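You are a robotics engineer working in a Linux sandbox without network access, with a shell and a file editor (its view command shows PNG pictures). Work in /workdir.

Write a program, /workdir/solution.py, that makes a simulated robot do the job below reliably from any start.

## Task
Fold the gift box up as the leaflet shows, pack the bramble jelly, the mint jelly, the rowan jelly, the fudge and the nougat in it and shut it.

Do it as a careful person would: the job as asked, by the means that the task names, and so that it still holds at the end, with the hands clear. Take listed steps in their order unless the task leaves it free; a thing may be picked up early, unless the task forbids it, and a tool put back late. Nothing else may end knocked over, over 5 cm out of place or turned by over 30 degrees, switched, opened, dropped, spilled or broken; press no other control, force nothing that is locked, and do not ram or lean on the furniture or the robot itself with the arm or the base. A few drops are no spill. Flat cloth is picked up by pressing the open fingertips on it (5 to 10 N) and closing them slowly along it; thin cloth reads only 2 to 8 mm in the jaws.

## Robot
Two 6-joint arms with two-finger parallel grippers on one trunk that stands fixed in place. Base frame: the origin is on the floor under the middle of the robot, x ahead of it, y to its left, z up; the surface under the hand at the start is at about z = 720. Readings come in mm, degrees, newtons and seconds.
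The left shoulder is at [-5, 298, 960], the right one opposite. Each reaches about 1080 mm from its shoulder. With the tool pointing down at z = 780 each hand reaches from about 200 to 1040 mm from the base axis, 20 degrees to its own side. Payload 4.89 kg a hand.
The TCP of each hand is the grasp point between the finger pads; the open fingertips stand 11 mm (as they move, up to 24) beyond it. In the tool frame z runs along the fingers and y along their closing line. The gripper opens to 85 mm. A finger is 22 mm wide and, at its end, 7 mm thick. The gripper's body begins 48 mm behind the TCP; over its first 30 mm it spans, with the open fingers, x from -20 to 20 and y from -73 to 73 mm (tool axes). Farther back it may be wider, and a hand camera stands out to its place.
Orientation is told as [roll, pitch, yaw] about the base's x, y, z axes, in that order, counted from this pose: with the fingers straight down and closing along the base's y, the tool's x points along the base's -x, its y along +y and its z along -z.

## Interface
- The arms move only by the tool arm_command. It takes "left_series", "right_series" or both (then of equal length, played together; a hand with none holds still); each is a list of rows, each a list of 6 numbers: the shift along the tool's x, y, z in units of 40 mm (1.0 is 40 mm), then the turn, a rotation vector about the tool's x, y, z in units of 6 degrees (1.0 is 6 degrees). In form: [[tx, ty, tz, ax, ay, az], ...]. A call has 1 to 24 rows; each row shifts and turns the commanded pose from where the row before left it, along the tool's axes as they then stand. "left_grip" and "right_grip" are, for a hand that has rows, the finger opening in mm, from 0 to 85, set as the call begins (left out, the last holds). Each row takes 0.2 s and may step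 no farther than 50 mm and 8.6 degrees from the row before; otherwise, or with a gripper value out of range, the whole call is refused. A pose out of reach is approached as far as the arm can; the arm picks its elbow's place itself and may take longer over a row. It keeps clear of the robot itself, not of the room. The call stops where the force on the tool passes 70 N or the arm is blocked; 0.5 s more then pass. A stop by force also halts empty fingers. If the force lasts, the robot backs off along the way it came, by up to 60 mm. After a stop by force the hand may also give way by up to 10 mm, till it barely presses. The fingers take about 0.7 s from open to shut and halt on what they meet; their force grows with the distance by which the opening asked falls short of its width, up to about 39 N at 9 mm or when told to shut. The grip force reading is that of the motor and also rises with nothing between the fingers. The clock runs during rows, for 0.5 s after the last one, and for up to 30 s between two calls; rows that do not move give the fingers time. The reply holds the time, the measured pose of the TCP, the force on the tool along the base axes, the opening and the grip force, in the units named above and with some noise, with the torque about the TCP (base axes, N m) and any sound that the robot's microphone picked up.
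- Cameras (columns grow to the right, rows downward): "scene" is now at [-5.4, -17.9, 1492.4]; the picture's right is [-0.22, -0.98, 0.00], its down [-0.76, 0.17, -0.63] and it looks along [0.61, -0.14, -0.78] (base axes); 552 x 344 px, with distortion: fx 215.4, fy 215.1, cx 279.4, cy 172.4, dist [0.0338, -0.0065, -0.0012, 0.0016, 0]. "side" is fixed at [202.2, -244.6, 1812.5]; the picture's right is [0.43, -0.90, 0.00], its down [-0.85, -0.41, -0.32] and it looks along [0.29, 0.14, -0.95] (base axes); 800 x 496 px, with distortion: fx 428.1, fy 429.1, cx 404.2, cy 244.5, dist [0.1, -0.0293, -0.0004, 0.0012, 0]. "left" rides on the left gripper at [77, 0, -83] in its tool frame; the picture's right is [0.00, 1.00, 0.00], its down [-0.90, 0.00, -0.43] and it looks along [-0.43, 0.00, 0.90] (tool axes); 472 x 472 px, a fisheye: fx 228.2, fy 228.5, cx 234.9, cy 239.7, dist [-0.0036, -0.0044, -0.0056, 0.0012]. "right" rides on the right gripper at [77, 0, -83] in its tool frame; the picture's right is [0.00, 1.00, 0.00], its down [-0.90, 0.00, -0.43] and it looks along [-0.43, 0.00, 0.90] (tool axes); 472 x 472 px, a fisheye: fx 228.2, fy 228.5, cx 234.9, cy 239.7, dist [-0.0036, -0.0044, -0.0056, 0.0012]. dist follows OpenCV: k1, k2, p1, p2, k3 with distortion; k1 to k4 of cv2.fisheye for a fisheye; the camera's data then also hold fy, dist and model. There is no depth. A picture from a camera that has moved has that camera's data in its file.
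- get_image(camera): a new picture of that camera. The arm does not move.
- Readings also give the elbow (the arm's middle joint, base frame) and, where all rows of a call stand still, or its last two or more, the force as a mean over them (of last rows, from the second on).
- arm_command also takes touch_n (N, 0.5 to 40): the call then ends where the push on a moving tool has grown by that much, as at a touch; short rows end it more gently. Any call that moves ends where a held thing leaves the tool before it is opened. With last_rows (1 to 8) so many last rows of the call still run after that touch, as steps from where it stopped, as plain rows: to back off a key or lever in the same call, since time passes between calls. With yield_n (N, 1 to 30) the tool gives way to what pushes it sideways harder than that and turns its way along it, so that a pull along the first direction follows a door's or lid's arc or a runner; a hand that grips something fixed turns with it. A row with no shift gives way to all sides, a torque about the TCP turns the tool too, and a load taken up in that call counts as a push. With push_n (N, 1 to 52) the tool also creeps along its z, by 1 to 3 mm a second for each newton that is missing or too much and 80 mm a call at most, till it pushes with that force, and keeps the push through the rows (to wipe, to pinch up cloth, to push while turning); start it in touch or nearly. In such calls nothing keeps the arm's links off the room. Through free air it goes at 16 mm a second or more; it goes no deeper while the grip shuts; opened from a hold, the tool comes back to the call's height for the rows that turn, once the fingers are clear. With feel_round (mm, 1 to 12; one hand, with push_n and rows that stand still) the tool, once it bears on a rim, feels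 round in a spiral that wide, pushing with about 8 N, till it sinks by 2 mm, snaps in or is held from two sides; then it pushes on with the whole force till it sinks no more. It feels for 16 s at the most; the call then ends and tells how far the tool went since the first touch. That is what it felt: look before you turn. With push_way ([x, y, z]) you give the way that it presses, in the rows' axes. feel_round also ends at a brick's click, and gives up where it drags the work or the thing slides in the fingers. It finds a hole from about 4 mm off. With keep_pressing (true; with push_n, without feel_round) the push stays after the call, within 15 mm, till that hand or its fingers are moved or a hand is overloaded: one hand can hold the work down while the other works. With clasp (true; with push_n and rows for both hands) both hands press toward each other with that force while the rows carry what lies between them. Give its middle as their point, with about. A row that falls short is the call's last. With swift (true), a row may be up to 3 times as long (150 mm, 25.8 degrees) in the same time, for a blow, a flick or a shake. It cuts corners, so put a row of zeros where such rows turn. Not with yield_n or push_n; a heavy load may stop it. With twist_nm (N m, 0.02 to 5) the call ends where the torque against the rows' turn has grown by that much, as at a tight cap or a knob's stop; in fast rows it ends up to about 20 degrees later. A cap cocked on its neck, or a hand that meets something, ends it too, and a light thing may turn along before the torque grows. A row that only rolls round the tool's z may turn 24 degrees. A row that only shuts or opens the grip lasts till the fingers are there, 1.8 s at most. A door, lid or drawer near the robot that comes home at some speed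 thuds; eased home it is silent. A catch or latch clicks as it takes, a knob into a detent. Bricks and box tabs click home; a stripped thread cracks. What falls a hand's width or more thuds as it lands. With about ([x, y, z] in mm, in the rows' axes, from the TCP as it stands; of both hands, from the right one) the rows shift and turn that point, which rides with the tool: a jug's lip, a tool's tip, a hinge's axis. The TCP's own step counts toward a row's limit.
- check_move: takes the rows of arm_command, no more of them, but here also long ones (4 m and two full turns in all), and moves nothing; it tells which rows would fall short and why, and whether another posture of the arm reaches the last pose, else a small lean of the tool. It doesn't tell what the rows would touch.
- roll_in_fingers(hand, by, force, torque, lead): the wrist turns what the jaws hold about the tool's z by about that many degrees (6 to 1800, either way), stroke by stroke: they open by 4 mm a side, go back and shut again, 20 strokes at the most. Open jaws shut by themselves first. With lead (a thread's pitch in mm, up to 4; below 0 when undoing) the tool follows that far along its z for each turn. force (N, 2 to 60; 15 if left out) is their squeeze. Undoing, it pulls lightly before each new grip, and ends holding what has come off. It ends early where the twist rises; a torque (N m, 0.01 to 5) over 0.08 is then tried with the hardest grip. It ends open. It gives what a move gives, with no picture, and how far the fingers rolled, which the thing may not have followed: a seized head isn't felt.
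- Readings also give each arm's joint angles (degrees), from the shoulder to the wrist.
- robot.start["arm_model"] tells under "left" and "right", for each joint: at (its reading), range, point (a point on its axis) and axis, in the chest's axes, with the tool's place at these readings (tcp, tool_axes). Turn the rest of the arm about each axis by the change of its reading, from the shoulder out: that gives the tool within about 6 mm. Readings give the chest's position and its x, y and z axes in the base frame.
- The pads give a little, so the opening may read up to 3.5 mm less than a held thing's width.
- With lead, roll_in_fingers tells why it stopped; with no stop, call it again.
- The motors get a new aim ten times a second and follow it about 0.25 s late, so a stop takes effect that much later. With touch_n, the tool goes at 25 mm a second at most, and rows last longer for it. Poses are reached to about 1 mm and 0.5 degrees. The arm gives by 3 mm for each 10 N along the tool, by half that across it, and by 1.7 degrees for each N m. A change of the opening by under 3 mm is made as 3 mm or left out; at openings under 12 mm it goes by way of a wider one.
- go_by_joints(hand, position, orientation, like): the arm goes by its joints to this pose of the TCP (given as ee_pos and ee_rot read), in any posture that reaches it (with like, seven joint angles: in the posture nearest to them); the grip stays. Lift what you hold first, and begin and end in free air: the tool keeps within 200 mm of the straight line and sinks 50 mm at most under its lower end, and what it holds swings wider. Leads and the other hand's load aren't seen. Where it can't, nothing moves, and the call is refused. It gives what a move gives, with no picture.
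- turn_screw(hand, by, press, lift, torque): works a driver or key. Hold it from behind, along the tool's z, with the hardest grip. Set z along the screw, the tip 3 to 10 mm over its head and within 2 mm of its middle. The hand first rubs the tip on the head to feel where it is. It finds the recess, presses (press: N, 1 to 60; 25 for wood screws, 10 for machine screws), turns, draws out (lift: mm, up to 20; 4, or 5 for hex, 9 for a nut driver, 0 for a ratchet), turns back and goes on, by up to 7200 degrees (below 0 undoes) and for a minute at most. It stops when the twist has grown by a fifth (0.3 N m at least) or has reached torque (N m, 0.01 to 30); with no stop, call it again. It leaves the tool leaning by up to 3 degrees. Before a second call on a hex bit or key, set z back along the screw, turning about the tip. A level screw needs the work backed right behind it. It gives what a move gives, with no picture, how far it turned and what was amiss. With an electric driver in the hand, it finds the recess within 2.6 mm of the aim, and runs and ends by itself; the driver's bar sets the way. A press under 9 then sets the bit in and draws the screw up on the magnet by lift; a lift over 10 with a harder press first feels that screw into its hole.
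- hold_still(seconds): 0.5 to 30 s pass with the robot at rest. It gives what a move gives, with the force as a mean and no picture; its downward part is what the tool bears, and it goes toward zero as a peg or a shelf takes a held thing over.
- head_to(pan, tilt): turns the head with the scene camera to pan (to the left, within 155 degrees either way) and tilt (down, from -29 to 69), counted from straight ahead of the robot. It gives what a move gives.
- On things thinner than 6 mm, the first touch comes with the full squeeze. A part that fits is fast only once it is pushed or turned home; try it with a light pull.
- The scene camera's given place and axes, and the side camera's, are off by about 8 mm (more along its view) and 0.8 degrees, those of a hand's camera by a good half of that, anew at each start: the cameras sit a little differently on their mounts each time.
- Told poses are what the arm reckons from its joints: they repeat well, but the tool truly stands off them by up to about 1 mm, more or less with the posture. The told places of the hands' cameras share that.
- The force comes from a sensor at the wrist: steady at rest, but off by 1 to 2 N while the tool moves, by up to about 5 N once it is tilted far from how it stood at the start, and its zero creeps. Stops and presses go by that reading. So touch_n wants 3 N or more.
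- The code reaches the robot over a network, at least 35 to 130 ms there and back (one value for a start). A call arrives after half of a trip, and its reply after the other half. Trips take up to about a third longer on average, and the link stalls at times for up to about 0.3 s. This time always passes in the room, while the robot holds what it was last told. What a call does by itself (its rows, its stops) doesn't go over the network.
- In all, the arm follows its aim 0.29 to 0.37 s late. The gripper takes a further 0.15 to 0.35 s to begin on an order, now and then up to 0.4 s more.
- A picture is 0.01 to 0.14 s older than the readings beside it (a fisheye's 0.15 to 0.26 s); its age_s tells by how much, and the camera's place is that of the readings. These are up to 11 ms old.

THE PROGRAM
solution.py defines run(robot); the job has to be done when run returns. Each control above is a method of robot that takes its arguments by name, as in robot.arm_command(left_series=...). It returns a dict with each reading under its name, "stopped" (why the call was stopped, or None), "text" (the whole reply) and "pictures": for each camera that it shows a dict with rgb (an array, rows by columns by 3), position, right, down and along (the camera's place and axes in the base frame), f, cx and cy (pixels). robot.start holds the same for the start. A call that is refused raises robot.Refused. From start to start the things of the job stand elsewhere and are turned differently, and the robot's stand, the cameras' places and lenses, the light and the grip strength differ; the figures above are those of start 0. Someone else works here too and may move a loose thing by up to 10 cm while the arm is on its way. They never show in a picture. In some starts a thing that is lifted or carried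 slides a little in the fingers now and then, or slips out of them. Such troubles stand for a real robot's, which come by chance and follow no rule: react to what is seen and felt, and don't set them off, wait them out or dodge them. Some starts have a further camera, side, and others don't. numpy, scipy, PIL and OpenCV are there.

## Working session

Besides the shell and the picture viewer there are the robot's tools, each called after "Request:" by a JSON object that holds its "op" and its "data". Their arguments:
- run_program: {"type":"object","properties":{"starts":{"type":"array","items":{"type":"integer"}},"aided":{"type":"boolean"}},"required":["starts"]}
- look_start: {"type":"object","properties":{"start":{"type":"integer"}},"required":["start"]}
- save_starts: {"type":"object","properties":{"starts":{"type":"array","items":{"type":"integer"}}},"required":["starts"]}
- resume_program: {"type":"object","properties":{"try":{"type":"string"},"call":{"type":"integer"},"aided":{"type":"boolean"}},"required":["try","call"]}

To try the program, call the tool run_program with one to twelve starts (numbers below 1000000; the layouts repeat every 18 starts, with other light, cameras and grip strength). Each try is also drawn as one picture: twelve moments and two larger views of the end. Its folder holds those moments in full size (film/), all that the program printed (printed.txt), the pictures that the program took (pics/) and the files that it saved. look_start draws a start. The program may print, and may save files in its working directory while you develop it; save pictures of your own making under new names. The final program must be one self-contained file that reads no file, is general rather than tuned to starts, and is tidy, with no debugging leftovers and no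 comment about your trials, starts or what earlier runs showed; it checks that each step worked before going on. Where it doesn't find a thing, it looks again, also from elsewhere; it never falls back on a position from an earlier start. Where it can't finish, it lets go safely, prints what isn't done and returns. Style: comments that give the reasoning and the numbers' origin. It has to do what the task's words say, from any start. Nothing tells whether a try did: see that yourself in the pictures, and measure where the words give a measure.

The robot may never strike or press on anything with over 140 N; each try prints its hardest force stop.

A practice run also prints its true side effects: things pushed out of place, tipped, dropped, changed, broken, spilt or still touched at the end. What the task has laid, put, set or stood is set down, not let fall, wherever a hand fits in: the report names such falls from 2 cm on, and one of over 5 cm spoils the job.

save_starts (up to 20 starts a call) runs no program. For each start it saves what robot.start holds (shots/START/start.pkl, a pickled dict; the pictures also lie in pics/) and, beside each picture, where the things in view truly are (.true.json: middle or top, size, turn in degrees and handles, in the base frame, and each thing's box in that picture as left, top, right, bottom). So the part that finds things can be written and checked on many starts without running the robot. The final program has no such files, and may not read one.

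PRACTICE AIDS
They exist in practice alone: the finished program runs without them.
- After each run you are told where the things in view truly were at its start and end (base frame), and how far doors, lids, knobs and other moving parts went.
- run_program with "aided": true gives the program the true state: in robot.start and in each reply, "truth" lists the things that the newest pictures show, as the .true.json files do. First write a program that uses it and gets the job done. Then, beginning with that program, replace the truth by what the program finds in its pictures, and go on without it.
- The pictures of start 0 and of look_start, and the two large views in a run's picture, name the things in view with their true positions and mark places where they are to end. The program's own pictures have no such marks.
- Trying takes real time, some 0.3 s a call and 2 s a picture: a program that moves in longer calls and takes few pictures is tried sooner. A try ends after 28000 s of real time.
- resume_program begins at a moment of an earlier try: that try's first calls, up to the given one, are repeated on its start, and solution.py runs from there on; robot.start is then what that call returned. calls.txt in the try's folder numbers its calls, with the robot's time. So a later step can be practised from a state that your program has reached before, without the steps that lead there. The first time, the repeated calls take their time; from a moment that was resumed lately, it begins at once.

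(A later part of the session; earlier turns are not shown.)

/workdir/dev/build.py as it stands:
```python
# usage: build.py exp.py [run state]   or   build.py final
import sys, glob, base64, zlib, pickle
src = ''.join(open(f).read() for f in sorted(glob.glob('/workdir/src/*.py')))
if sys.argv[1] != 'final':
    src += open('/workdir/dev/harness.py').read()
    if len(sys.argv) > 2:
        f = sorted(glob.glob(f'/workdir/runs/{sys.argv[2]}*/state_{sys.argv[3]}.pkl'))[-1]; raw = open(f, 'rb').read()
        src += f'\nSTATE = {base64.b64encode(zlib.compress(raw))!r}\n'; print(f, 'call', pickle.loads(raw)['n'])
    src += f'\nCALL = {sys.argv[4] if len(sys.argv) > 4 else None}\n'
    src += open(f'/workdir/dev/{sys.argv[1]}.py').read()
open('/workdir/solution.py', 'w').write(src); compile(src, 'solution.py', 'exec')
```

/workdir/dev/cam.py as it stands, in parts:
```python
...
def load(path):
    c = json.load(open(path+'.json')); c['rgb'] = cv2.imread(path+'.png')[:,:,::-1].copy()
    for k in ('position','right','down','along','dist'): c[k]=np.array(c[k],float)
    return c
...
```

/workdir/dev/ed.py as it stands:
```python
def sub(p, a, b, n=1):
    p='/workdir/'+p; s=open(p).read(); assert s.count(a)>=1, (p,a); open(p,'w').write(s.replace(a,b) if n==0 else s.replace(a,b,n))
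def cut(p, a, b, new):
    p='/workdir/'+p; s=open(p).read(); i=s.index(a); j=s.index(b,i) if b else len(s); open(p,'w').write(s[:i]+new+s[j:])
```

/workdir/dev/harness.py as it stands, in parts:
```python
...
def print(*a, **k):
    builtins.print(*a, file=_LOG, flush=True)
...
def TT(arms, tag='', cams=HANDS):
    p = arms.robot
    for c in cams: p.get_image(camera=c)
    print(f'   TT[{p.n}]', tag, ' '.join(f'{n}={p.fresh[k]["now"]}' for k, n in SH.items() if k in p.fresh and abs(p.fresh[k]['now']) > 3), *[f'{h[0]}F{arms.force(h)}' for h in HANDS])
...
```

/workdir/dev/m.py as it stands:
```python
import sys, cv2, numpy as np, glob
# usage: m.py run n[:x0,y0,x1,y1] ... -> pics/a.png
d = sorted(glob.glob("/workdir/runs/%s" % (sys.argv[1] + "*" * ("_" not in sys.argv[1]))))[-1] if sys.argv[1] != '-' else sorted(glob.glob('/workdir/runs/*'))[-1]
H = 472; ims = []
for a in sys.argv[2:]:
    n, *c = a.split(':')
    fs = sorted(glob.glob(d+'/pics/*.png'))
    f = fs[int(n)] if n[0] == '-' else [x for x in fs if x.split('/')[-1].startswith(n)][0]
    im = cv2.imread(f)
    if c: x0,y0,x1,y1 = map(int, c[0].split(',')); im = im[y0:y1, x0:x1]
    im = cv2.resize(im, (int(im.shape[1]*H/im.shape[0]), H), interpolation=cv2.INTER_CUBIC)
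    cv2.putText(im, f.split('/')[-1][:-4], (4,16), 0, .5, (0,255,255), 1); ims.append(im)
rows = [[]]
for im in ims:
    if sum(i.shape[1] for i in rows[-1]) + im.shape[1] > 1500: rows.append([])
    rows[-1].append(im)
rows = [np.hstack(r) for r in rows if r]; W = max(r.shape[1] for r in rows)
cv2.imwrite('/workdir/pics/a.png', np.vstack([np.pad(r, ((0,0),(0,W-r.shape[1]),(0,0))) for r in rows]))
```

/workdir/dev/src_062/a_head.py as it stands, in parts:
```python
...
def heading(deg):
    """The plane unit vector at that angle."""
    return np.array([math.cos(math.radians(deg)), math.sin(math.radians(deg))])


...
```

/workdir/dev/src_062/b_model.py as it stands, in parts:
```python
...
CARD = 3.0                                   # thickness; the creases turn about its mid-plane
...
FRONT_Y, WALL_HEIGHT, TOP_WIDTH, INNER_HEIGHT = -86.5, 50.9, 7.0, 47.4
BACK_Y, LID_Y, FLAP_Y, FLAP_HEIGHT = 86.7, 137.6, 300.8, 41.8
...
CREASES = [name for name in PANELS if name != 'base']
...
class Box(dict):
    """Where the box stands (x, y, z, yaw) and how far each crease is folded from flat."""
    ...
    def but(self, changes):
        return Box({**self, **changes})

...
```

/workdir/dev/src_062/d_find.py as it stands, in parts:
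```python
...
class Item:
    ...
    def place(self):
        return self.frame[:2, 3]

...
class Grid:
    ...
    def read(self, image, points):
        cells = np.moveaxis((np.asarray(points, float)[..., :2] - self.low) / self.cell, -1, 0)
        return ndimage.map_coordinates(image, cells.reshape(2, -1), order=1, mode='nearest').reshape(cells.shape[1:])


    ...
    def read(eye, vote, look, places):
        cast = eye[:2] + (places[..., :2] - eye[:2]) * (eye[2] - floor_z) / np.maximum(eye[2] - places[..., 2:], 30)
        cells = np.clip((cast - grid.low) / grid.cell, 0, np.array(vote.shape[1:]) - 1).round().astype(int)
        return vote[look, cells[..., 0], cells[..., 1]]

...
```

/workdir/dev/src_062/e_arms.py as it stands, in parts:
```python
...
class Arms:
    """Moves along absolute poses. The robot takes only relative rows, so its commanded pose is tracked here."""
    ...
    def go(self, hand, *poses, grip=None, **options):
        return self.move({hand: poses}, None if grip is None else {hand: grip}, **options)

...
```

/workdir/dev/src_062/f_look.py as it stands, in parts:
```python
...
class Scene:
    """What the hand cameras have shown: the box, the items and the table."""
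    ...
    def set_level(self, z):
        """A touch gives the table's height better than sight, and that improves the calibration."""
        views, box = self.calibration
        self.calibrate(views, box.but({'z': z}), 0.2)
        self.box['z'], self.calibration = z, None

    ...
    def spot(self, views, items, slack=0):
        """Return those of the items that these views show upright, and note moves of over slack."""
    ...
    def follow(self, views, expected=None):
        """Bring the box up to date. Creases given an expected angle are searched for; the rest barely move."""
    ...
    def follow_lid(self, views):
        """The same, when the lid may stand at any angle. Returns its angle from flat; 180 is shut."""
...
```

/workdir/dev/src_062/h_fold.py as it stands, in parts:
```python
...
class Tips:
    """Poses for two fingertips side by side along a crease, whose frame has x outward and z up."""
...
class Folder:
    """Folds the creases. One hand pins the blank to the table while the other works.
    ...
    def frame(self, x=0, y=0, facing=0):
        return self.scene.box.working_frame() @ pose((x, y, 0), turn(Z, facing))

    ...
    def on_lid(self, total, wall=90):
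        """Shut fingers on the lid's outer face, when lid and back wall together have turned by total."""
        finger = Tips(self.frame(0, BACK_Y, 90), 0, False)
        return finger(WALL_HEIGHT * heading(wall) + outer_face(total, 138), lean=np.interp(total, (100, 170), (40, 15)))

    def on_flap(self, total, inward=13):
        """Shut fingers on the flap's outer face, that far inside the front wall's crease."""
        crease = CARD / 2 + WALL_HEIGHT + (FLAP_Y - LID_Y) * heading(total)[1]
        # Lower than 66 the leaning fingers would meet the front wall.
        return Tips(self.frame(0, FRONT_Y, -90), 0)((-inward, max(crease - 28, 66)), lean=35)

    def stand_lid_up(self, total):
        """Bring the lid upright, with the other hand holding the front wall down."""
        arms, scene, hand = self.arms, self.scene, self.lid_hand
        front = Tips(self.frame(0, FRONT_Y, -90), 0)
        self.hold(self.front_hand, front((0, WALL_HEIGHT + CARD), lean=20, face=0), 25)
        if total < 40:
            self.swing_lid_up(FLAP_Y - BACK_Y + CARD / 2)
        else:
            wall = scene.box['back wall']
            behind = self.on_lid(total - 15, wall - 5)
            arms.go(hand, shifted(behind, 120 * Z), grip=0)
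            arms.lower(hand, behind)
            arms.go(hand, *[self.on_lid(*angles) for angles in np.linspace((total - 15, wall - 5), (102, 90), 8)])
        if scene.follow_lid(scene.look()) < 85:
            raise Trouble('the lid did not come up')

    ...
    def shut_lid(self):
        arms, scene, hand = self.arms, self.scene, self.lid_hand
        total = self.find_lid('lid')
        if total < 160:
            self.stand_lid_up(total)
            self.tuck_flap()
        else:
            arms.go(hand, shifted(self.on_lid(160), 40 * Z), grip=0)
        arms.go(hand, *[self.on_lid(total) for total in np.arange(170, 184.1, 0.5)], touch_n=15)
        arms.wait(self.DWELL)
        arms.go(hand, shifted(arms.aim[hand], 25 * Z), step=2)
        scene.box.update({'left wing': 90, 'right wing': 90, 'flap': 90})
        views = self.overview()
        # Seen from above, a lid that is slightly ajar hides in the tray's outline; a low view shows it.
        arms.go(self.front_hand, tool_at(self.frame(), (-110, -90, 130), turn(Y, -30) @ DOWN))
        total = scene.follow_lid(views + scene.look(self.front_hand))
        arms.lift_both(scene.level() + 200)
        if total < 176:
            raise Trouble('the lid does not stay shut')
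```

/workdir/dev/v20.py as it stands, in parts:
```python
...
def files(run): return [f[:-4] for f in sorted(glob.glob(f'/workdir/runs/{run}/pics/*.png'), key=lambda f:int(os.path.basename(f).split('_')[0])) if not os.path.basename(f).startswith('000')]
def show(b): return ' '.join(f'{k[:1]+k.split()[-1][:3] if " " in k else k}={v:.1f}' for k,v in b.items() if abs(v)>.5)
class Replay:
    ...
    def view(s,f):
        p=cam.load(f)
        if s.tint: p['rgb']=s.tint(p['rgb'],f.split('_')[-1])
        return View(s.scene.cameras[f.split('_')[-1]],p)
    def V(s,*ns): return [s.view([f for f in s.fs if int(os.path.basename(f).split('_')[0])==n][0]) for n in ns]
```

View /workdir/pics/a.png

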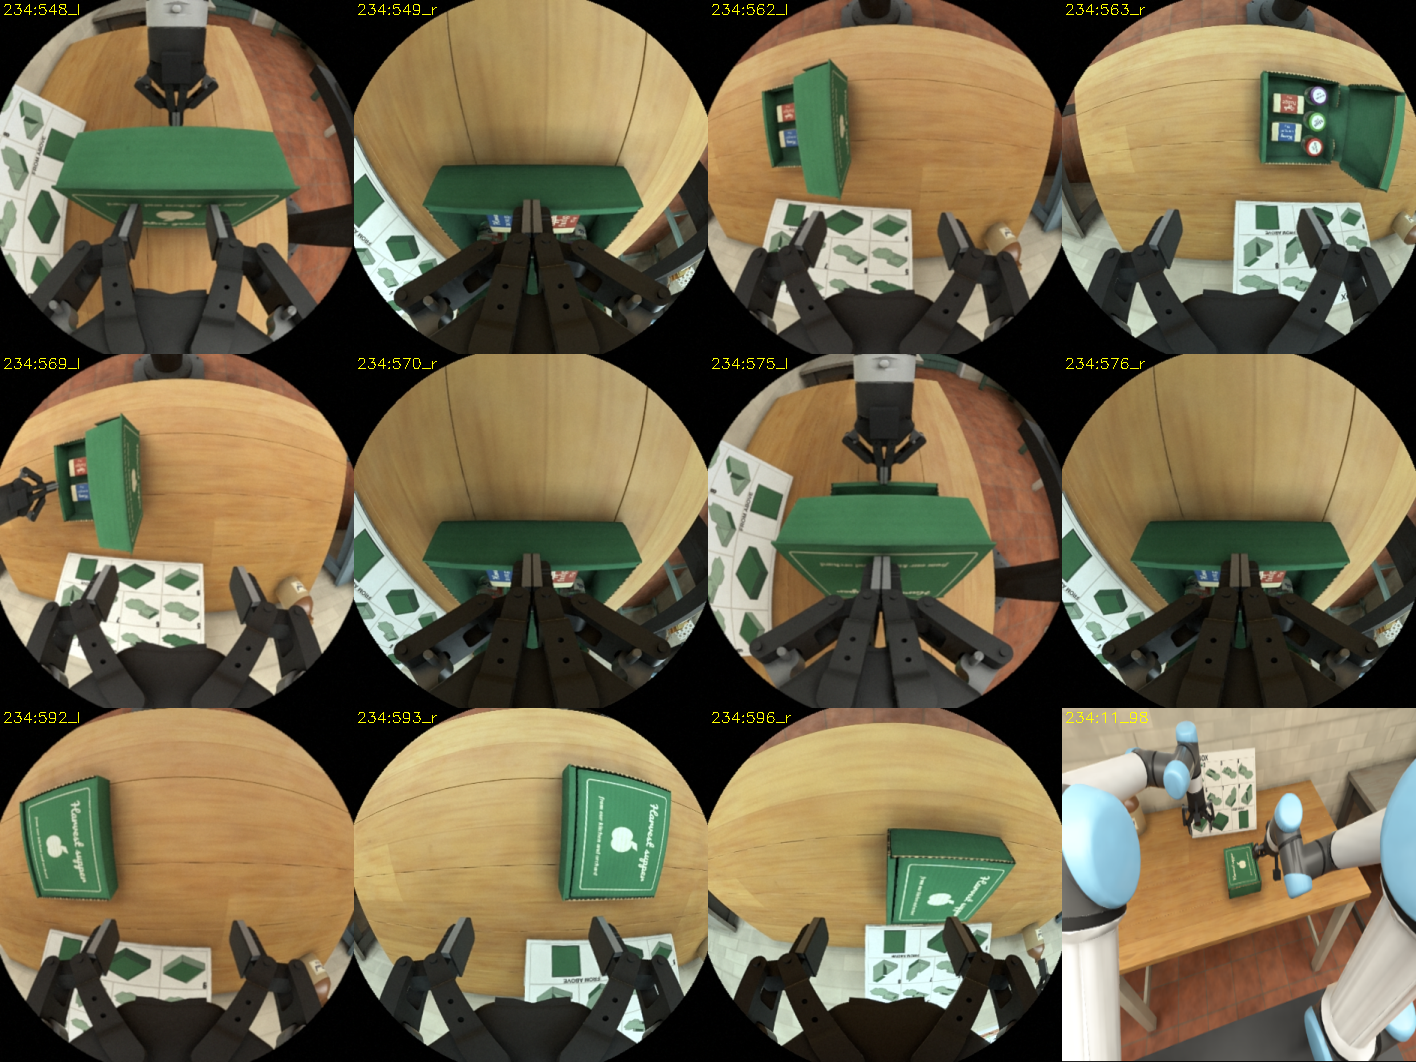

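View /workdir/pics/b.png

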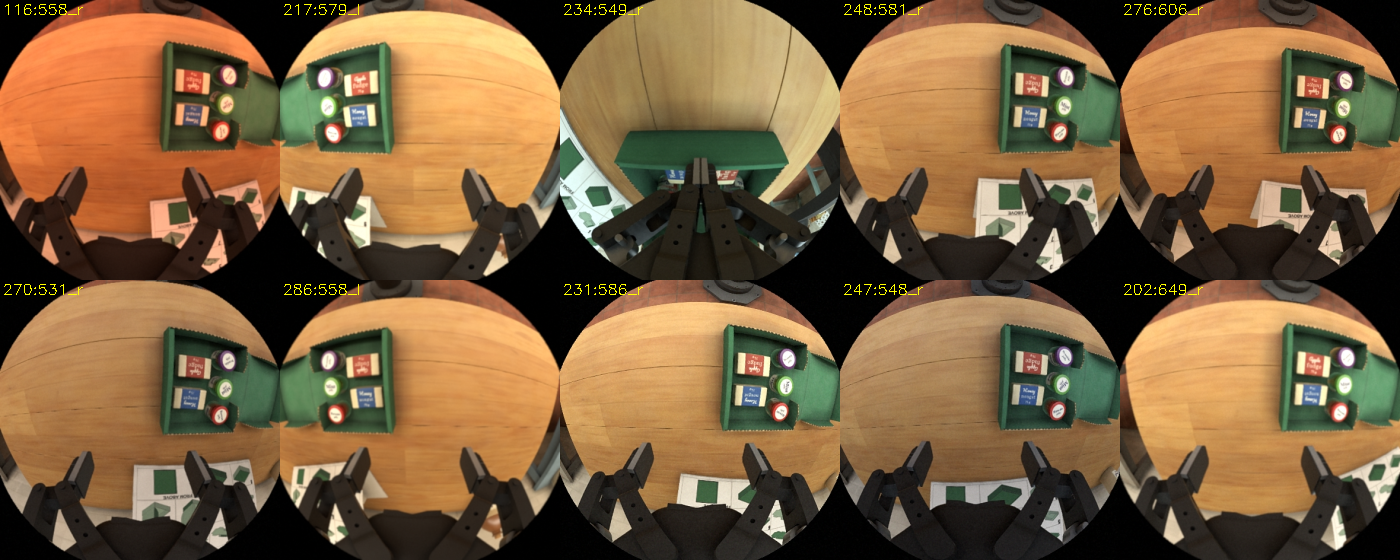

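```bash
cd /workdir && cat > dev/v23.py <<'EOF'
exec(open('/workdir/dev/v20.py').read())
S=[]; _s=share
def share(x): S.append(round(float(_s(x)),2)); return _s(x)
def one(run,x,y,yaw,k):
    r=Replay(run); sc=r.scene; sc.set_level(720.3)
    sc.box=Box(x=x,y=y,z=720.3,yaw=yaw).but({**{n:90 for n in CREASES if n not in('lid','back wall')},'flap':80,'left back ear':85,'right back ear':85,'back wall':3,'lid':-1}); S.clear()
    fs=r.fs[:len(r.fs)-k]
    sc.follow([r.view(f) for f in fs[-9:-7]],{k:sc.box[k] for k in Folder.ON_LID})
    f=lambda: [round(float(sc.box[k]),1) for k in ('x','y','yaw','left wing','right wing','flap','back wall','lid')]
    print(run,'flat',f(),end=' ')
    sc.follow([r.view(f) for f in fs[-7:-5]]); sc.follow_lid([r.view(f) for f in fs[-5:-3]]); print('up',f(),S)
    if k:
        sc.follow_lid(r.V(562,563)); print('   after',f()); sc.follow(r.V(569,570)); sc.follow_lid(r.V(575,576)); print('   up again',f())
one('067_start234',657,-161,-1,6); one('067_start270',658,-160,-2,0); one('067_start286',661,75,-178,0); one('067_start247',713,-77,-3,0)
EOF
python3 dev/v23.py; sed -n '488,503p' runs/067_start234/calls.txt | tr '\n' ';'
```

```text
067_start234 flat [658.5, -159.5, -1.0, 91.0, 90.3, 80.0, 2.1, -1.3] up [657.5, -163.3, -1.3, 91.0, 90.1, 79.8, 87.8, 13.1] [0.74, 0.69, 0.6]
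   after [657.9, -163.9, -1.1, 90.1, 90.2, 80.0, 45.1, 40.2]
   up again [657.6, -162.9, -1.2, 90.3, 91.0, 79.8, 61.8, 49.5]
067_start270 flat [658.4, -158.6, -1.5, 91.8, 90.3, 79.6, 2.8, -1.3] up [657.5, -162.1, -1.5, 91.6, 89.6, 79.2, 87.4, 13.4] [0.75, 0.74, 0.64]
067_start286 flat [660.4, 73.4, -178.2, 91.0, 91.7, 77.6, 1.8, -1.1] up [660.2, 74.2, -178.0, 91.3, 92.1, 77.2, 90.3, 9.9] [0.68, 0.68, 0.68]
067_start247 flat [715.2, -75.8, -2.9, 91.8, 90.4, 78.8, 1.9, -1.2] up [714.4, -77.5, -3.1, 92.2, 90.5, 79.0, 89.3, 11.1] [0.77, 0.71, 0.68]
488 878.7 s arm_command;489 881.1 s arm_command;490 883.0 s arm_command;491 887.7 s arm_command;492 890.7 s arm_command;493 894.5 s arm_command;494 895.5 s hold_still;495 895.6 s get_image;496 895.6 s get_image;497 898.8 s arm_command;498 900.0 s arm_command;499 901.1 s arm_command;500 902.7 s arm_command;501 905.4 s arm_command;502 908.1 s arm_command;503 910.5 s arm_command;
```

```bash
cd /workdir && cat > dev/mkstate.py <<'EOF'
exec(open('/workdir/dev/v20.py').read())
import pickle
run=sys.argv[1]; x,y,yaw=map(float,sys.argv[2:5]); k=int(sys.argv[5])
r=Replay(run); sc=r.scene; sc.set_level(float(sys.argv[6]) if len(sys.argv)>6 else 720.3)
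sc.box=Box(x=x,y=y,z=sc.box['z'],yaw=yaw).but({**{n:90 for n in CREASES if n not in('lid','back wall')},'flap':80,'left back ear':85,'right back ear':85,'back wall':3,'lid':-1})
fs=r.fs[:len(r.fs)-k]; v=[r.view(f) for f in fs[-9:-7]]; sc.follow(v,{k:sc.box[k] for k in Folder.ON_LID}); sc.spot(v,sc.items)
got=[int(l.split()[0]) for l in open(f'/workdir/runs/{run}/calls.txt') if 'get_image' in l]; n=got[len(fs)-8]
st=dict(n=n,aim={},holding=set(),clicks=2,mounts={h:c.error for h,c in sc.cameras.items()},gains={h:c.gain for h,c in sc.cameras.items()},box=dict(sc.box),items=[dict(i.__dict__) for i in sc.items],at=14,edge=sc.table.edge,room=np.minimum(sc.table.room,255).astype(np.uint8),site=dict(sc.box),begun=set())
pickle.dump(st,open(f'/workdir/runs/{run}/state_14.pkl','wb')); print(n,show(sc.box))
EOF
python3 dev/mkstate.py 067_start234 657 -161 -1 6
cat > dev/x7.py <<'EOF'
def hook(arms, scene, mover):
    move0 = Arms.move
    def move(s, paths, *a, **k):
        f = sys._getframe(1)
        if f.f_code.co_name == 'go': f = f.f_back
        r = move0(s, paths, *a, **k)
        if f.f_code.co_name in ('tuck_flap', 'shut_lid'):
            TT(s, f'{f.f_code.co_name}:{f.f_lineno} ok={r}'); print('      ', {k: arms.robot.fresh.get(k, {}).get('centre') for k in ('gift box', 'flap', 'left wing', 'right wing')})
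        return r
    Arms.move = move
EOF
cat dev/x7.py dev/x1.py > dev/x71.py
```

```text
477 fwal=89.7 wtop=90.0 iwal=90.0 bwal=2.1 lid=-1.3 flap=80.0 lsid=89.0 lear=90.0 lear=86.0 lwin=91.0 rsid=89.9 rear=90.0 rear=86.1 rwin=90.3 x=658.5 y=-159.5 z=720.3 yaw=-1.0
```

```bash
cd /workdir && cat > solution.py <<'EOF'
def run(robot):
    print(robot.start['text'][:1200])
    for c in ('left', 'right', 'scene'):
        r = robot.get_image(camera=c)
        print(c, [(t['name'][9:], t.get('centre'), t.get('now')) for t in r.get('truth', []) if any(k in t['name'] for k in ('lid', 'wall', 'side'))])
EOF
```

```text
(no output)
```

Request:
{"op": "resume_program", "data": {"try": "067_start234", "call": 502, "aided": true}}

```text
start 234: the program ran to its end; ended at 908 s after 3 calls; force stops 0; side effects: gift box lid is still touched; gift box flap is still touched; picture: runs/068_start234/film.png
truly, at the start (base frame, mm): gift box middle [659.0, -186.0, 721.0], turned -24.0 degrees; bramble jelly middle [562.0, -589.0, 741.0], turned -60.0 degrees; gift box inside top [660.0, -184.0, 723.0], turned -24.0 degrees; mint jelly middle [779.0, -501.0, 741.0], turned -50.0 degrees; rowan jelly middle [479.0, -495.0, 741.0], turned 26.0 degrees; fudge middle [589.0, 305.0, 732.0], turned -144.0 degrees; nougat middle [477.0, 268.0, 732.0], turned 178.0 degrees; gift box inner wall middle [591.0, -341.0, 721.0], turned to -0.0 degrees (shut 90.0, open 0.0); gift box wall top middle [602.0, -315.0, 721.0], turned to -0.0 degrees (shut 90.0, open 0.0); gift box front wall middle [614.0, -289.0, 721.0], turned to -0.0 degrees (shut 90.0, open 0.0); gift box left front ear middle [502.0, -240.0, 721.0], turned to -0.0 degrees (shut 90.0, open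 0.0); gift box left lid wing middle [647.0, 63.0, 721.0], turned to 0.0 degrees (shut 90.0, open 0.0); gift box left back ear middle [593.0, -34.0, 721.0], turned to 0.0 degrees (shut 90.0, open 0.0); gift box right front ear middle [726.0, -338.0, 721.0], turned to -0.0 degrees (shut 90.0, open 0.0); gift box lid middle [748.0, 15.0, 721.0], turned to 0.0 degrees (shut 90.0, open 0.0); gift box left side middle [548.0, -137.0, 721.0], turned to 0.0 degrees (shut 90.0, open 0.0)
truly, at the end (base frame, mm): gift box middle [657.0, -161.0, 721.0], turned -1.0 degrees; gift box inside top [657.0, -159.0, 723.0], turned -1.0 degrees; mint jelly middle [659.0, -125.0, 744.0], turned -50.0 degrees; rowan jelly middle [718.0, -126.0, 744.0], turned 25.0 degrees; fudge middle [624.0, -188.0, 735.0], turned -91.0 degrees; nougat middle [689.0, -191.0, 735.0], turned -91.0 degrees; gift box lid flap middle [656.0, -236.0, 793.0], turned to 96.2 degrees (shut 90.0, open 0.0); gift box wall top middle [656.0, -244.0, 772.0], turned to 93.3 degrees (shut 90.0, open 0.0); gift box lid middle [657.0, -154.0, 793.0], turned to 74.8 degrees (shut 90.0, open 0.0); gift box front wall middle [656.0, -248.0, 747.0], turned to 89.5 degrees (shut 90.0, open 0.0); gift box inner wall middle [656.0, -241.0, 747.0], turned to 85.9 degrees (shut 90.0, open 0.0); gift box right front ear middle [723.0, -246.0, 747.0], turned to 89.6 degrees (shut 90.0, open 0.0); gift box left front ear middle [589.0, -243.0, 747.0], turned to 89.6 degrees (shut 90.0, open 0.0); gift box left lid wing middle [566.0, -160.0, 775.0], turned to 91.4 degrees (shut 90.0, open 0.0); gift box right lid wing middle [749.0, -164.0, 775.0], turned to 90.5 degrees (shut 90.0, open 0.0); gift box right side middle [754.0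, -163.0, 747.0], turned to 89.7 degrees (shut 90.0, open 0.0)
truly, parts that move: gift box inner wall turns from 90 (shut) to 0 (open) degrees: -0 at the start, -0 to 109 on the way, 85.9 at the end; gift box wall top turns from 90 (shut) to 0 (open) degrees: -0 at the start, -0 to 97 on the way, 93.3 at the end; gift box front wall turns from 90 (shut) to 0 (open) degrees: -0 at the start, -0 to 96.1 on the way, 89.5 at the end; gift box left front ear turns from 90 (shut) to 0 (open) degrees: -0 at the start, -3.5 to 137.5 on the way, 89.6 at the end; gift box left lid wing turns from 90 (shut) to 0 (open) degrees: 0 at the start, 0 to 153.9 on the way, 91.4 at the end; gift box left back ear turns from 90 (shut) to 0 (open) degrees: 0 at the start, -3.5 to 148.5 on the way, 88.1 at the end; gift box right front ear turns from 90 (shut) to 0 (open) degrees: -0 at the start, -0.9 to 137.8 on the way, 89.6 at the end; gift box lid turns from 90 (shut) to 0 (open) degrees: 0 at the start, -2.3 to 74.8 on the way, 74.8 at the end
time_s: 908.1
left_ee_pos: [657.1, -192.1, 829.9]
left_ee_rot: [-0.1, 15.8, 88.6]
left_ft_force: [0.6, -0.2, 1.5]
left_torque: [0.09, 0.02, 0.02]
left_grip_width: 0.0
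left_gripper_force: 15.2
left_joint angles: [32.9, 53.9, 0.0, 60.6, 123.0, 76.6, 122.5]
left_elbow: [344.9, 227.8, 1210.0]
right_ee_pos: [655.6, -260.7, 798.7]
right_ee_rot: [0.0, -34.7, 88.7]
right_ft_force: [0.7, 0.1, 0.9]
right_torque: [-0.15, 0.07, 0.1]
right_grip_width: 0.0
right_gripper_force: 15.1
right_joint angles: [-11.0, 33.3, 0.0, 108.1, 134.7, 55.8, -101.8]
right_elbow: [290.0, -457.9, 1315.0]
left joints allow a turn about the tool's z of: [290.0, -50.0]
right joints allow a turn about the tool's z of: [270.0, -70.0]
chest position: [-0.1, 0.0, 959.9]
chest axes: [[1.0, 0.0, 0.0], [0.0, 1.0, 0.0], [0.0, 0.0, 1.0]]
head pan, tilt: [-12.4, 51.2]
stopped in row 11 (left hand): the force on the tool changed by as much as was asked; the commanded pose now lies on the row's line, as far along as the tool got
left [('inside', None, None), ('lid flap', [656.0, -236.0, 793.0], 96.2), ('wall top', [656.0, -244.0, 772.0], 93.3), ('lid', [657.0, -154.0, 793.0], 74.8), ('front wall', [656.0, -248.0, 747.0], 89.5), ('inner wall', [656.0, -241.0, 747.0], 85.9), ('left lid wing', [566.0, -160.0, 775.0], 91.4), ('right lid wing', [749.0, -164.0, 775.0], 90.5)]
right [('inside', None, None), ('lid flap', [656.0, -236.0, 793.0], 96.2), ('wall top', [656.0, -244.0, 772.0], 93.3), ('lid', [657.0, -154.0, 793.0], 74.8), ('front wall', [656.0, -248.0, 747.0], 89.5), ('inner wall', [656.0, -241.0, 747.0], 85.9), ('left lid wing', [566.0, -160.0, 775.0], 91.4), ('right lid wing', [749.0, -164.0, 775.0], 90.5)]
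scene [('inside', None, None), ('lid flap', [656.0, -236.0, 793.0], 96.2), ('wall top', [656.0, -244.0, 772.0], 93.3), ('lid', [657.0, -154.0, 793.0], 74.8), ('front wall', [656.0, -248.0, 747.0], 89.5), ('inner wall', [656.0, -241.0, 747.0], 85.9), ('left lid wing', [566.0, -160.0, 775.0], 91.4), ('right lid wing', [749.0, -164.0, 775.0], 90.5), ('right side', [754.0, -163.0, 747.0], 89.7)]
```

```bash
cd /workdir && cp dev/solution_062.py solution.py && ls -d runs/* | tail -1 && python3 dev/m.py - -3 -2 -1
```

```text
runs/068_start234
```

View /workdir/pics/a.png

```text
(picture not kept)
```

```bash
cd /workdir && cat > /tmp/e.py <<'EOF'
import sys; sys.path.insert(0,'/workdir/dev')
from ed import *
cut('src/h_fold.py', "    def on_flap(self, total, inward=13):", "    def stand_lid_up", '''    def on_flap(self, total, inward=16):
        """Shut fingers on the flap's outer face, that far inside the front wall's crease.

        The wall takes up 9 of that; the rest covers the flap's slant and 4 of error in the box's place.
        """
        crease = CARD / 2 + WALL_HEIGHT + (FLAP_Y - LID_Y) * heading(total)[1]
        # Lower than 69 the leaning fingers would meet the front wall.
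        return Tips(self.frame(0, FRONT_Y, -90), 0)((-inward, max(crease - 28, 69)), lean=35)

''')
sub('src/h_fold.py', "        arms.go(hand, *[self.on_lid(total) for total in np.arange(170, 184.1, 0.5)], touch_n=15)\n",
 "        # Flush is 180; the rest makes up for the arm's give under 15 N.\n        arms.go(hand, *[self.on_lid(total) for total in np.arange(170, 183, 0.5)], touch_n=15)\n")
EOF
python3 /tmp/e.py
cat > dev/x7.py <<'EOF'
BIAS = -2.0
def hook(arms, scene, mover):
    tuck0 = Folder.tuck_flap
    def tuck(s):
        t = arms.robot.fresh.get('gift box'); print('box', s.scene.box['y'], t and t['centre'])
        s.scene.box['y'] += BIAS; tuck0(s)
    Folder.tuck_flap = tuck
    move0 = Arms.move
    def move(s, paths, *a, **k):
        f = sys._getframe(1)
        if f.f_code.co_name == 'go': f = f.f_back
        r = move0(s, paths, *a, **k)
        if f.f_code.co_name in ('tuck_flap', 'shut_lid') and 'touch_n' in k:
            TT(s, f'{f.f_code.co_name}:{f.f_lineno} ok={r}'); print('      ', {k: arms.robot.fresh.get(k, {}).get('centre') for k in ('gift box', 'flap')})
        return r
    Arms.move = move
EOF
cat dev/x1.py | sed 's/^def run/def run/' > /tmp/x1c; cat dev/x7.py /tmp/x1c > dev/x71.py; python3 dev/build.py x71 067_start234 14 477
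```

```text
/workdir/runs/067_start234/state_14.pkl call 477
```

Request:
{"op": "resume_program", "data": {"try": "067_start234", "call": 477, "aided": true}}

```text
start 234: the program ran to its end; ended at 998 s after 81 calls; force stops 0; side effects: none; picture: runs/069_start234/film.png
truly, at the start (base frame, mm): gift box middle [659.0, -186.0, 721.0], turned -24.0 degrees; bramble jelly middle [562.0, -589.0, 741.0], turned -60.0 degrees; gift box inside top [660.0, -184.0, 723.0], turned -24.0 degrees; mint jelly middle [779.0, -501.0, 741.0], turned -50.0 degrees; rowan jelly middle [479.0, -495.0, 741.0], turned 26.0 degrees; fudge middle [589.0, 305.0, 732.0], turned -144.0 degrees; nougat middle [477.0, 268.0, 732.0], turned 178.0 degrees; gift box inner wall middle [591.0, -341.0, 721.0], turned to -0.0 degrees (shut 90.0, open 0.0); gift box wall top middle [602.0, -315.0, 721.0], turned to -0.0 degrees (shut 90.0, open 0.0); gift box front wall middle [614.0, -289.0, 721.0], turned to -0.0 degrees (shut 90.0, open 0.0); gift box left front ear middle [502.0, -240.0, 721.0], turned to -0.0 degrees (shut 90.0, open 0.0); gift box left lid wing middle [647.0, 63.0, 721.0], turned to 0.0 degrees (shut 90.0, open 0.0); gift box left back ear middle [593.0, -34.0, 721.0], turned to 0.0 degrees (shut 90.0, open 0.0); gift box right front ear middle [726.0, -338.0, 721.0], turned to -0.0 degrees (shut 90.0, open 0.0); gift box lid middle [748.0, 15.0, 721.0], turned to 0.0 degrees (shut 90.0, open 0.0); gift box left side middle [548.0, -137.0, 721.0], turned to 0.0 degrees (shut 90.0, open 0.0)
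truly, at the end (base frame, mm): gift box middle [658.0, -161.0, 721.0], turned -1.0 degrees; gift box inside top [658.0, -160.0, 723.0], turned -1.0 degrees; mint jelly middle [660.0, -125.0, 744.0], turned -50.0 degrees; rowan jelly middle [718.0, -126.0, 744.0], turned 25.0 degrees; fudge middle [625.0, -188.0, 735.0], turned -91.0 degrees; nougat middle [689.0, -191.0, 735.0], turned -91.0 degrees; gift box left front ear middle [589.0, -243.0, 747.0], turned to 89.6 degrees (shut 90.0, open 0.0); gift box wall top middle [656.0, -245.0, 772.0], turned to 93.3 degrees (shut 90.0, open 0.0); gift box left side middle [561.0, -159.0, 747.0], turned to 89.7 degrees (shut 90.0, open 0.0); gift box left lid wing middle [566.0, -155.0, 750.0], turned to 91.3 degrees (shut 90.0, open 0.0); gift box right back ear middle [728.0, -79.0, 747.0], turned to 89.5 degrees (shut 90.0, open 0.0); gift box back wall middle [660.0, -74.0, 747.0], turned to 87.7 degrees (shut 90.0, open 0.0); gift box front wall middle [656.0, -248.0, 747.0], turned to 89.5 degrees (shut 90.0, open 0.0); gift box inner wall middle [656.0, -241.0, 747.0], turned to 85.9 degrees (shut 90.0, open 0.0); gift box lid flap middle [657.0, -236.0, 746.0], turned to 85.4 degrees (shut 90.0, open 0.0); gift box lid middle [658.0, -154.0, 770.0], turned to 94.3 degrees (shut 90.0, open 0.0)
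truly, parts that move: gift box inner wall turns from 90 (shut) to 0 (open) degrees: -0 at the start, -0 to 109 on the way, 85.9 at the end; gift box wall top turns from 90 (shut) to 0 (open) degrees: -0 at the start, -0 to 97 on the way, 93.3 at the end; gift box front wall turns from 90 (shut) to 0 (open) degrees: -0 at the start, -0 to 96.1 on the way, 89.5 at the end; gift box left front ear turns from 90 (shut) to 0 (open) degrees: -0 at the start, -3.5 to 137.5 on the way, 89.6 at the end; gift box left lid wing turns from 90 (shut) to 0 (open) degrees: 0 at the start, 0 to 153.9 on the way, 91.3 at the end; gift box left back ear turns from 90 (shut) to 0 (open) degrees: 0 at the start, -3.5 to 148.5 on the way, 88.1 at the end; gift box right front ear turns from 90 (shut) to 0 (open) degrees: -0 at the start, -0.9 to 137.8 on the way, 89.6 at the end; gift box lid turns from 90 (shut) to 0 (open) degrees: 0 at the start, -2.4 to 94.6 on the way, 94.3 at the end
```

```bash
cd /workdir && cat $(ls -d runs/* | tail -1)/log.txt | cut -c1-260; sed -i 's/^BIAS = .*/BIAS = 6.0/' dev/x71.py && python3 dev/build.py x71 067_start234 14 477
```

```text
== 14 shut the lid: call 477 t=0
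[482] t=860 shut_lid:1808>find_lid:1696 0.74 box 658.6 -159.5 720.3 -1.0 (err 1.6 -2.5 -0.0) FL=80/81
[491] t=872 shut_lid:1810>stand_lid_up:1779>hold:1474 0.70 box 657.9 -159.2 720.3 -1.1 (err 0.9 -2.2 -0.1) FL=80
[503] t=901 shut_lid:1810>stand_lid_up:1788>follow_lid:997 0.59 box 657.8 -163.4 720.3 -1.3 (err -0.2 -2.4 -0.3) BW=88 LID=13/9 FL=80/81
box -163.39755772000328 [658.0, -161.0, 721.0]
   [507] shut_lid:1811>tuck:1979>tuck_flap:1798 stopped in row 4 (left hand): the held thing left the tool
   [510] shut_lid:1811>tuck:1979>tuck_flap:1801 stopped in row 7 (left hand): the held thing left the tool
   TT[513] tuck_flap:1801 ok=True LFE=89.6 RFE=89.6 FW=89.5 WT=93.3 IW=85.9 LID=80.7 LW=91.4 RW=90.5 FL=96.4 lF[-0.5  1.   2.4] rF[ 0.4 -1.7  0.7]
       {'gift box': [658.0, -161.0, 721.0], 'flap': [656.0, -235.0, 781.0]}
   TT[518] shut_lid:1815 ok=True LFE=89.6 RFE=89.6 FW=89.5 WT=93.3 IW=85.9 LID=92.8 LW=91.4 RW=90.5 FL=87.3 lF[-2.1  0.4 10.7] rF[0.5 1.1 0.3]
       {'gift box': [658.0, -161.0, 721.0], 'flap': [656.0, -237.0, 745.0]}
   [520] shut_lid:1817 stopped in row 7 (left hand): the held thing left the tool
[529] t=946 shut_lid:1822>follow_lid:997 0.60 box 657.8 -164.1 720.3 -1.1 (err -0.2 -3.1 -0.1) BW=85 LID=91/93
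TROUBLE shut the lid : the lid does not stay shut ['shut_lid:1825']
   TT[532]  LS=89.7 LFE=89.6 RBE=89.4 FW=89.5 WT=93.3 IW=85.9 BW=87.6 LW=91.4 FL=86.8 lF[ 0.7 -0.7 -0.9] rF[ 0.4  0.1 -2.4]
[539] t=956 shut_lid:1808>find_lid:1695>follow_lid:997 0.71 box 657.9 -163.1 720.3 -1.1 (err -0.1 -2.1 -0.1) BW=88/88 LID=86/93
   TT[544] shut_lid:1815 ok=True LFE=89.6 RFE=89.6 FW=89.5 WT=93.3 IW=85.9 LID=94.3 LW=91.3 RW=90.5 FL=85.5 lF[-4.   0.8 12.1] rF[ 0.2  0.5 -0.6]
       {'gift box': [658.0, -161.0, 721.0], 'flap': [656.0, -236.0, 745.0]}
[554] t=990 shut_lid:1822>follow_lid:997 0.63 box 657.6 -164.0 720.3 -1.1 (err -0.4 -3.0 -0.1) BW=87 LID=90/94
   TT[558] END LS=89.7 LFE=89.6 RBE=89.5 FW=89.5 WT=93.3 IW=85.9 BW=87.7 LW=91.3 FL=85.4 lF[ 0.3 -1.1 -0.2] rF[ 0.5  0.1 -2. ]
/workdir/runs/067_start234/state_14.pkl call 477
```

Request:
{"op": "resume_program", "data": {"try": "067_start234", "call": 477, "aided": true}}

```text
start 234: the program ran to its end; ended at 949 s after 52 calls; force stops 0; side effects: none; picture: runs/070_start234/film.png
truly, at the start (base frame, mm): gift box middle [659.0, -186.0, 721.0], turned -24.0 degrees; bramble jelly middle [562.0, -589.0, 741.0], turned -60.0 degrees; gift box inside top [660.0, -184.0, 723.0], turned -24.0 degrees; mint jelly middle [779.0, -501.0, 741.0], turned -50.0 degrees; rowan jelly middle [479.0, -495.0, 741.0], turned 26.0 degrees; fudge middle [589.0, 305.0, 732.0], turned -144.0 degrees; nougat middle [477.0, 268.0, 732.0], turned 178.0 degrees; gift box inner wall middle [591.0, -341.0, 721.0], turned to -0.0 degrees (shut 90.0, open 0.0); gift box wall top middle [602.0, -315.0, 721.0], turned to -0.0 degrees (shut 90.0, open 0.0); gift box front wall middle [614.0, -289.0, 721.0],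 turned to -0.0 degrees (shut 90.0, open 0.0); gift box left front ear middle [502.0, -240.0, 721.0], turned to -0.0 degrees (shut 90.0, open 0.0); gift box left lid wing middle [647.0, 63.0, 721.0], turned to 0.0 degrees (shut 90.0, open 0.0); gift box left back ear middle [593.0, -34.0, 721.0], turned to 0.0 degrees (shut 90.0, open 0.0); gift box right front ear middle [726.0, -338.0, 721.0], turned to -0.0 degrees (shut 90.0, open 0.0); gift box lid middle [748.0, 15.0, 721.0], turned to 0.0 degrees (shut 90.0, open 0.0); gift box left side middle [548.0, -137.0, 721.0], turned to 0.0 degrees (shut 90.0, open 0.0)
truly, at the end (base frame, mm): gift box middle [658.0, -162.0, 721.0], turned -1.0 degrees; bramble jelly middle [601.0, -125.0, 744.0], turned -61.0 degrees; gift box inside top [658.0, -160.0, 723.0], turned -1.0 degrees; mint jelly middle [660.0, -126.0, 744.0], turned -50.0 degrees; rowan jelly middle [718.0, -128.0, 744.0], turned 24.0 degrees; fudge middle [624.0, -189.0, 735.0], turned -91.0 degrees; nougat middle [689.0, -192.0, 735.0], turned -92.0 degrees; gift box wall top middle [656.0, -245.0, 772.0], turned to 93.2 degrees (shut 90.0, open 0.0); gift box left lid wing middle [566.0, -156.0, 753.0], turned to 91.4 degrees (shut 90.0, open 0.0); gift box left side middle [561.0, -160.0, 747.0], turned to 89.7 degrees (shut 90.0, open 0.0); gift box lid flap middle [656.0, -237.0, 752.0], turned to 87.5 degrees (shut 90.0, open 0.0); gift box right back ear middle [727.0, -80.0, 747.0], turned to 89.4 degrees (shut 90.0, open 0.0); gift box front wall middle [656.0, -249.0, 747.0], turned to 89.5 degrees (shut 90.0, open 0.0); gift box inner wall middle [656.0, -242.0, 747.0], turned to 85.9 degrees (shut 90.0, open 0.0); gift box lid middle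 [658.0, -155.0, 773.0], turned to 92.1 degrees (shut 90.0, open 0.0); gift box back wall middle [659.0, -74.0, 747.0], turned to 87.5 degrees (shut 90.0, open 0.0)
truly, parts that move: gift box inner wall turns from 90 (shut) to 0 (open) degrees: -0 at the start, -0 to 85.9 on the way, 85.9 at the end; gift box wall top turns from 90 (shut) to 0 (open) degrees: -0 at the start, -0 to 93.4 on the way, 93.2 at the end; gift box front wall turns from 90 (shut) to 0 (open) degrees: -0 at the start, -0 to 90.5 on the way, 89.5 at the end; gift box left front ear turns from 90 (shut) to 0 (open) degrees: -0 at the start, -0 to 90 on the way, 90 at the end; gift box left lid wing turns from 90 (shut) to 0 (open) degrees: 0 at the start, 0 to 91.4 on the way, 91.4 at the end; gift box left back ear turns from 90 (shut) to 0 (open) degrees: 0 at the start, 0 to 0 on the way, 0 at the end; gift box right front ear turns from 90 (shut) to 0 (open) degrees: -0 at the start, -0 to -0 on the way, -0 at the end; gift box lid turns from 90 (shut) to 0 (open) degrees: 0 at the start, -2.6 to 92.2 on the way, 92.1 at the end
```

```bash
cd /workdir && cat $(ls -d runs/* | tail -1)/log.txt | cut -c1-260; python3 dev/build.py final
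```

```text
== 14 shut the lid: call 477 t=0
[482] t=860 shut_lid:1808>find_lid:1696 0.67 box 658.6 -159.6 720.3 -1.0 (err 1.6 -2.6 -0.0) FL=80/81
[489] t=870 shut_lid:1810>stand_lid_up:1779>hold:1474 0.70 box 657.6 -159.3 720.3 -1.2 (err 0.6 -2.3 -0.2) FL=81
[501] t=899 shut_lid:1810>stand_lid_up:1788>follow_lid:997 0.57 box 657.5 -164.3 720.3 -1.3 (err 0.5 -2.3 -0.3) BW=88 LID=12/9 FL=80/81
box -164.32122824258107 [657.0, -162.0, 721.0]
   TT[509] tuck_flap:1801 ok=True LS=89.7 RS=89.7 FW=89.5 WT=93.2 IW=85.9 LID=78.5 LW=91.4 RW=90.5 FL=122.0 lF[0. 2. 5.] rF[ 0.5 -3.   0.6]
       {'gift box': [657.0, -162.0, 721.0], 'flap': [656.0, -227.0, 786.0]}
   TT[514] shut_lid:1815 ok=True LS=89.7 RS=89.7 FW=89.5 WT=93.2 IW=85.9 LID=92.1 LW=91.4 RW=90.5 FL=88.2 lF[-4.1  0.8 12.5] rF[0.4 1.2 0.4]
       {'gift box': [657.0, -162.0, 721.0], 'flap': [656.0, -238.0, 745.0]}
   [516] shut_lid:1817 stopped in row 10 (left hand): the held thing left the tool
[525] t=941 shut_lid:1822>follow_lid:997 0.59 box 657.2 -164.5 720.3 -1.1 (err -0.8 -2.5 -0.1) BW=87/88 LID=90/92
   TT[529] END LS=89.7 RBE=89.4 FW=89.5 WT=93.2 IW=85.9 BW=87.5 LID=92.1 LW=91.4 FL=87.5 lF[ 0.3 -0.3 -0.5] rF[ 0.4  0.3 -2.2]
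```

```bash
cd /workdir && cat > dev/v24.py <<'EOF'
exec(open('/workdir/dev/v20.py').read())
from multiprocessing import Pool
import pickle
END={'061_start110':(714,-64,-2,179.7),'061_start111':(711,-126,0,180),'061_start112':(738,-104,0,180.6),'061_start113':(659,-83,-1,180.2),'061_start114':(742,-103,0,179.4),'061_start115':(737,-108,0,179.4),'061_start117':(735,-105,0,179.6),'061_start118':(668,-83,0,179.5),'061_start119':(613,-38,1,180.7),'061_start116':(724,-121,-7,179.4),
'067_start116':(708,-129,-1,179.4),'067_start217':(714,56,-179,179.7),'067_start234':(657,-161,-1,181.9),'067_start248':(733,-115,2,179.5),'067_start276':(738,-103,-1,179.5),'067_start270':(658,-160,-2,179.4),'067_start286':(661,75,-178,180.8),'067_start231':(738,-101,1,180.3),'067_start247':(713,-77,-3,179.5),'067_start202':(740,-106,0,179.5)}
def cams(run):
    f=f'/workdir/runs/{run}/cams.pkl'
    if not os.path.exists(f):
        r=Replay(run); r.scene.set_level(720.3); pickle.dump({h:(c.error,c.gain) for h,c in r.scene.cameras.items()},open(f,'wb'))
    r=Replay.__new__(Replay); r.fs=files(run); r.tint=None; r.scene=Scene(None)
    for h,(e,g) in pickle.load(open(f,'rb')).items(): r.scene.cameras[h].error,r.scene.cameras[h].gain=e,g
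    return r
def one(run):
    r=cams(run); sc=r.scene; x,y,yaw,tr=END[run]
    sc.box=Box(x=x,y=y,z=720.3,yaw=yaw).but({**{n:90 for n in CREASES if n not in('lid','back wall')},'left back ear':85,'right back ear':85,'back wall':88,'lid':12})
    t=sc.follow_lid([r.view(f) for f in r.fs[-3:]])
    return f"{run[-3:]}: {t:.1f}/{tr} bw {sc.box['back wall']:.1f} dy {sc.box['y']-y:.1f}"
if __name__=='__main__':
    with Pool(2) as p: print(*p.map(one,sorted(END)),sep='\n')
EOF
OMP_NUM_THREADS=1 python3 dev/v24.py
```

```text
110: 176.8/179.7 bw 87.3 dy -1.6
111: 176.7/180 bw 87.0 dy -2.4
112: 178.1/180.6 bw 87.9 dy -1.6
113: 176.8/180.2 bw 86.8 dy 0.0
114: 177.1/179.4 bw 87.2 dy -0.3
115: 177.1/179.4 bw 87.1 dy -2.9
116: 176.3/179.4 bw 86.7 dy -1.8
117: 176.6/179.6 bw 86.7 dy -1.1
118: 176.2/179.5 bw 84.9 dy -0.6
119: 177.1/180.7 bw 87.3 dy -2.3
116: 176.7/179.4 bw 87.6 dy -1.7
202: 176.5/179.5 bw 87.0 dy -2.0
217: 176.8/179.7 bw 87.4 dy 0.0
231: 177.6/180.3 bw 86.5 dy 0.3
234: 177.0/181.9 bw 86.9 dy -2.6
247: 175.8/179.5 bw 84.6 dy -1.8
248: 176.8/179.5 bw 87.2 dy -1.0
270: 176.5/179.4 bw 86.3 dy -2.5
276: 176.6/179.5 bw 86.2 dy 0.8
286: 177.0/180.8 bw 87.6 dy 0.3
```

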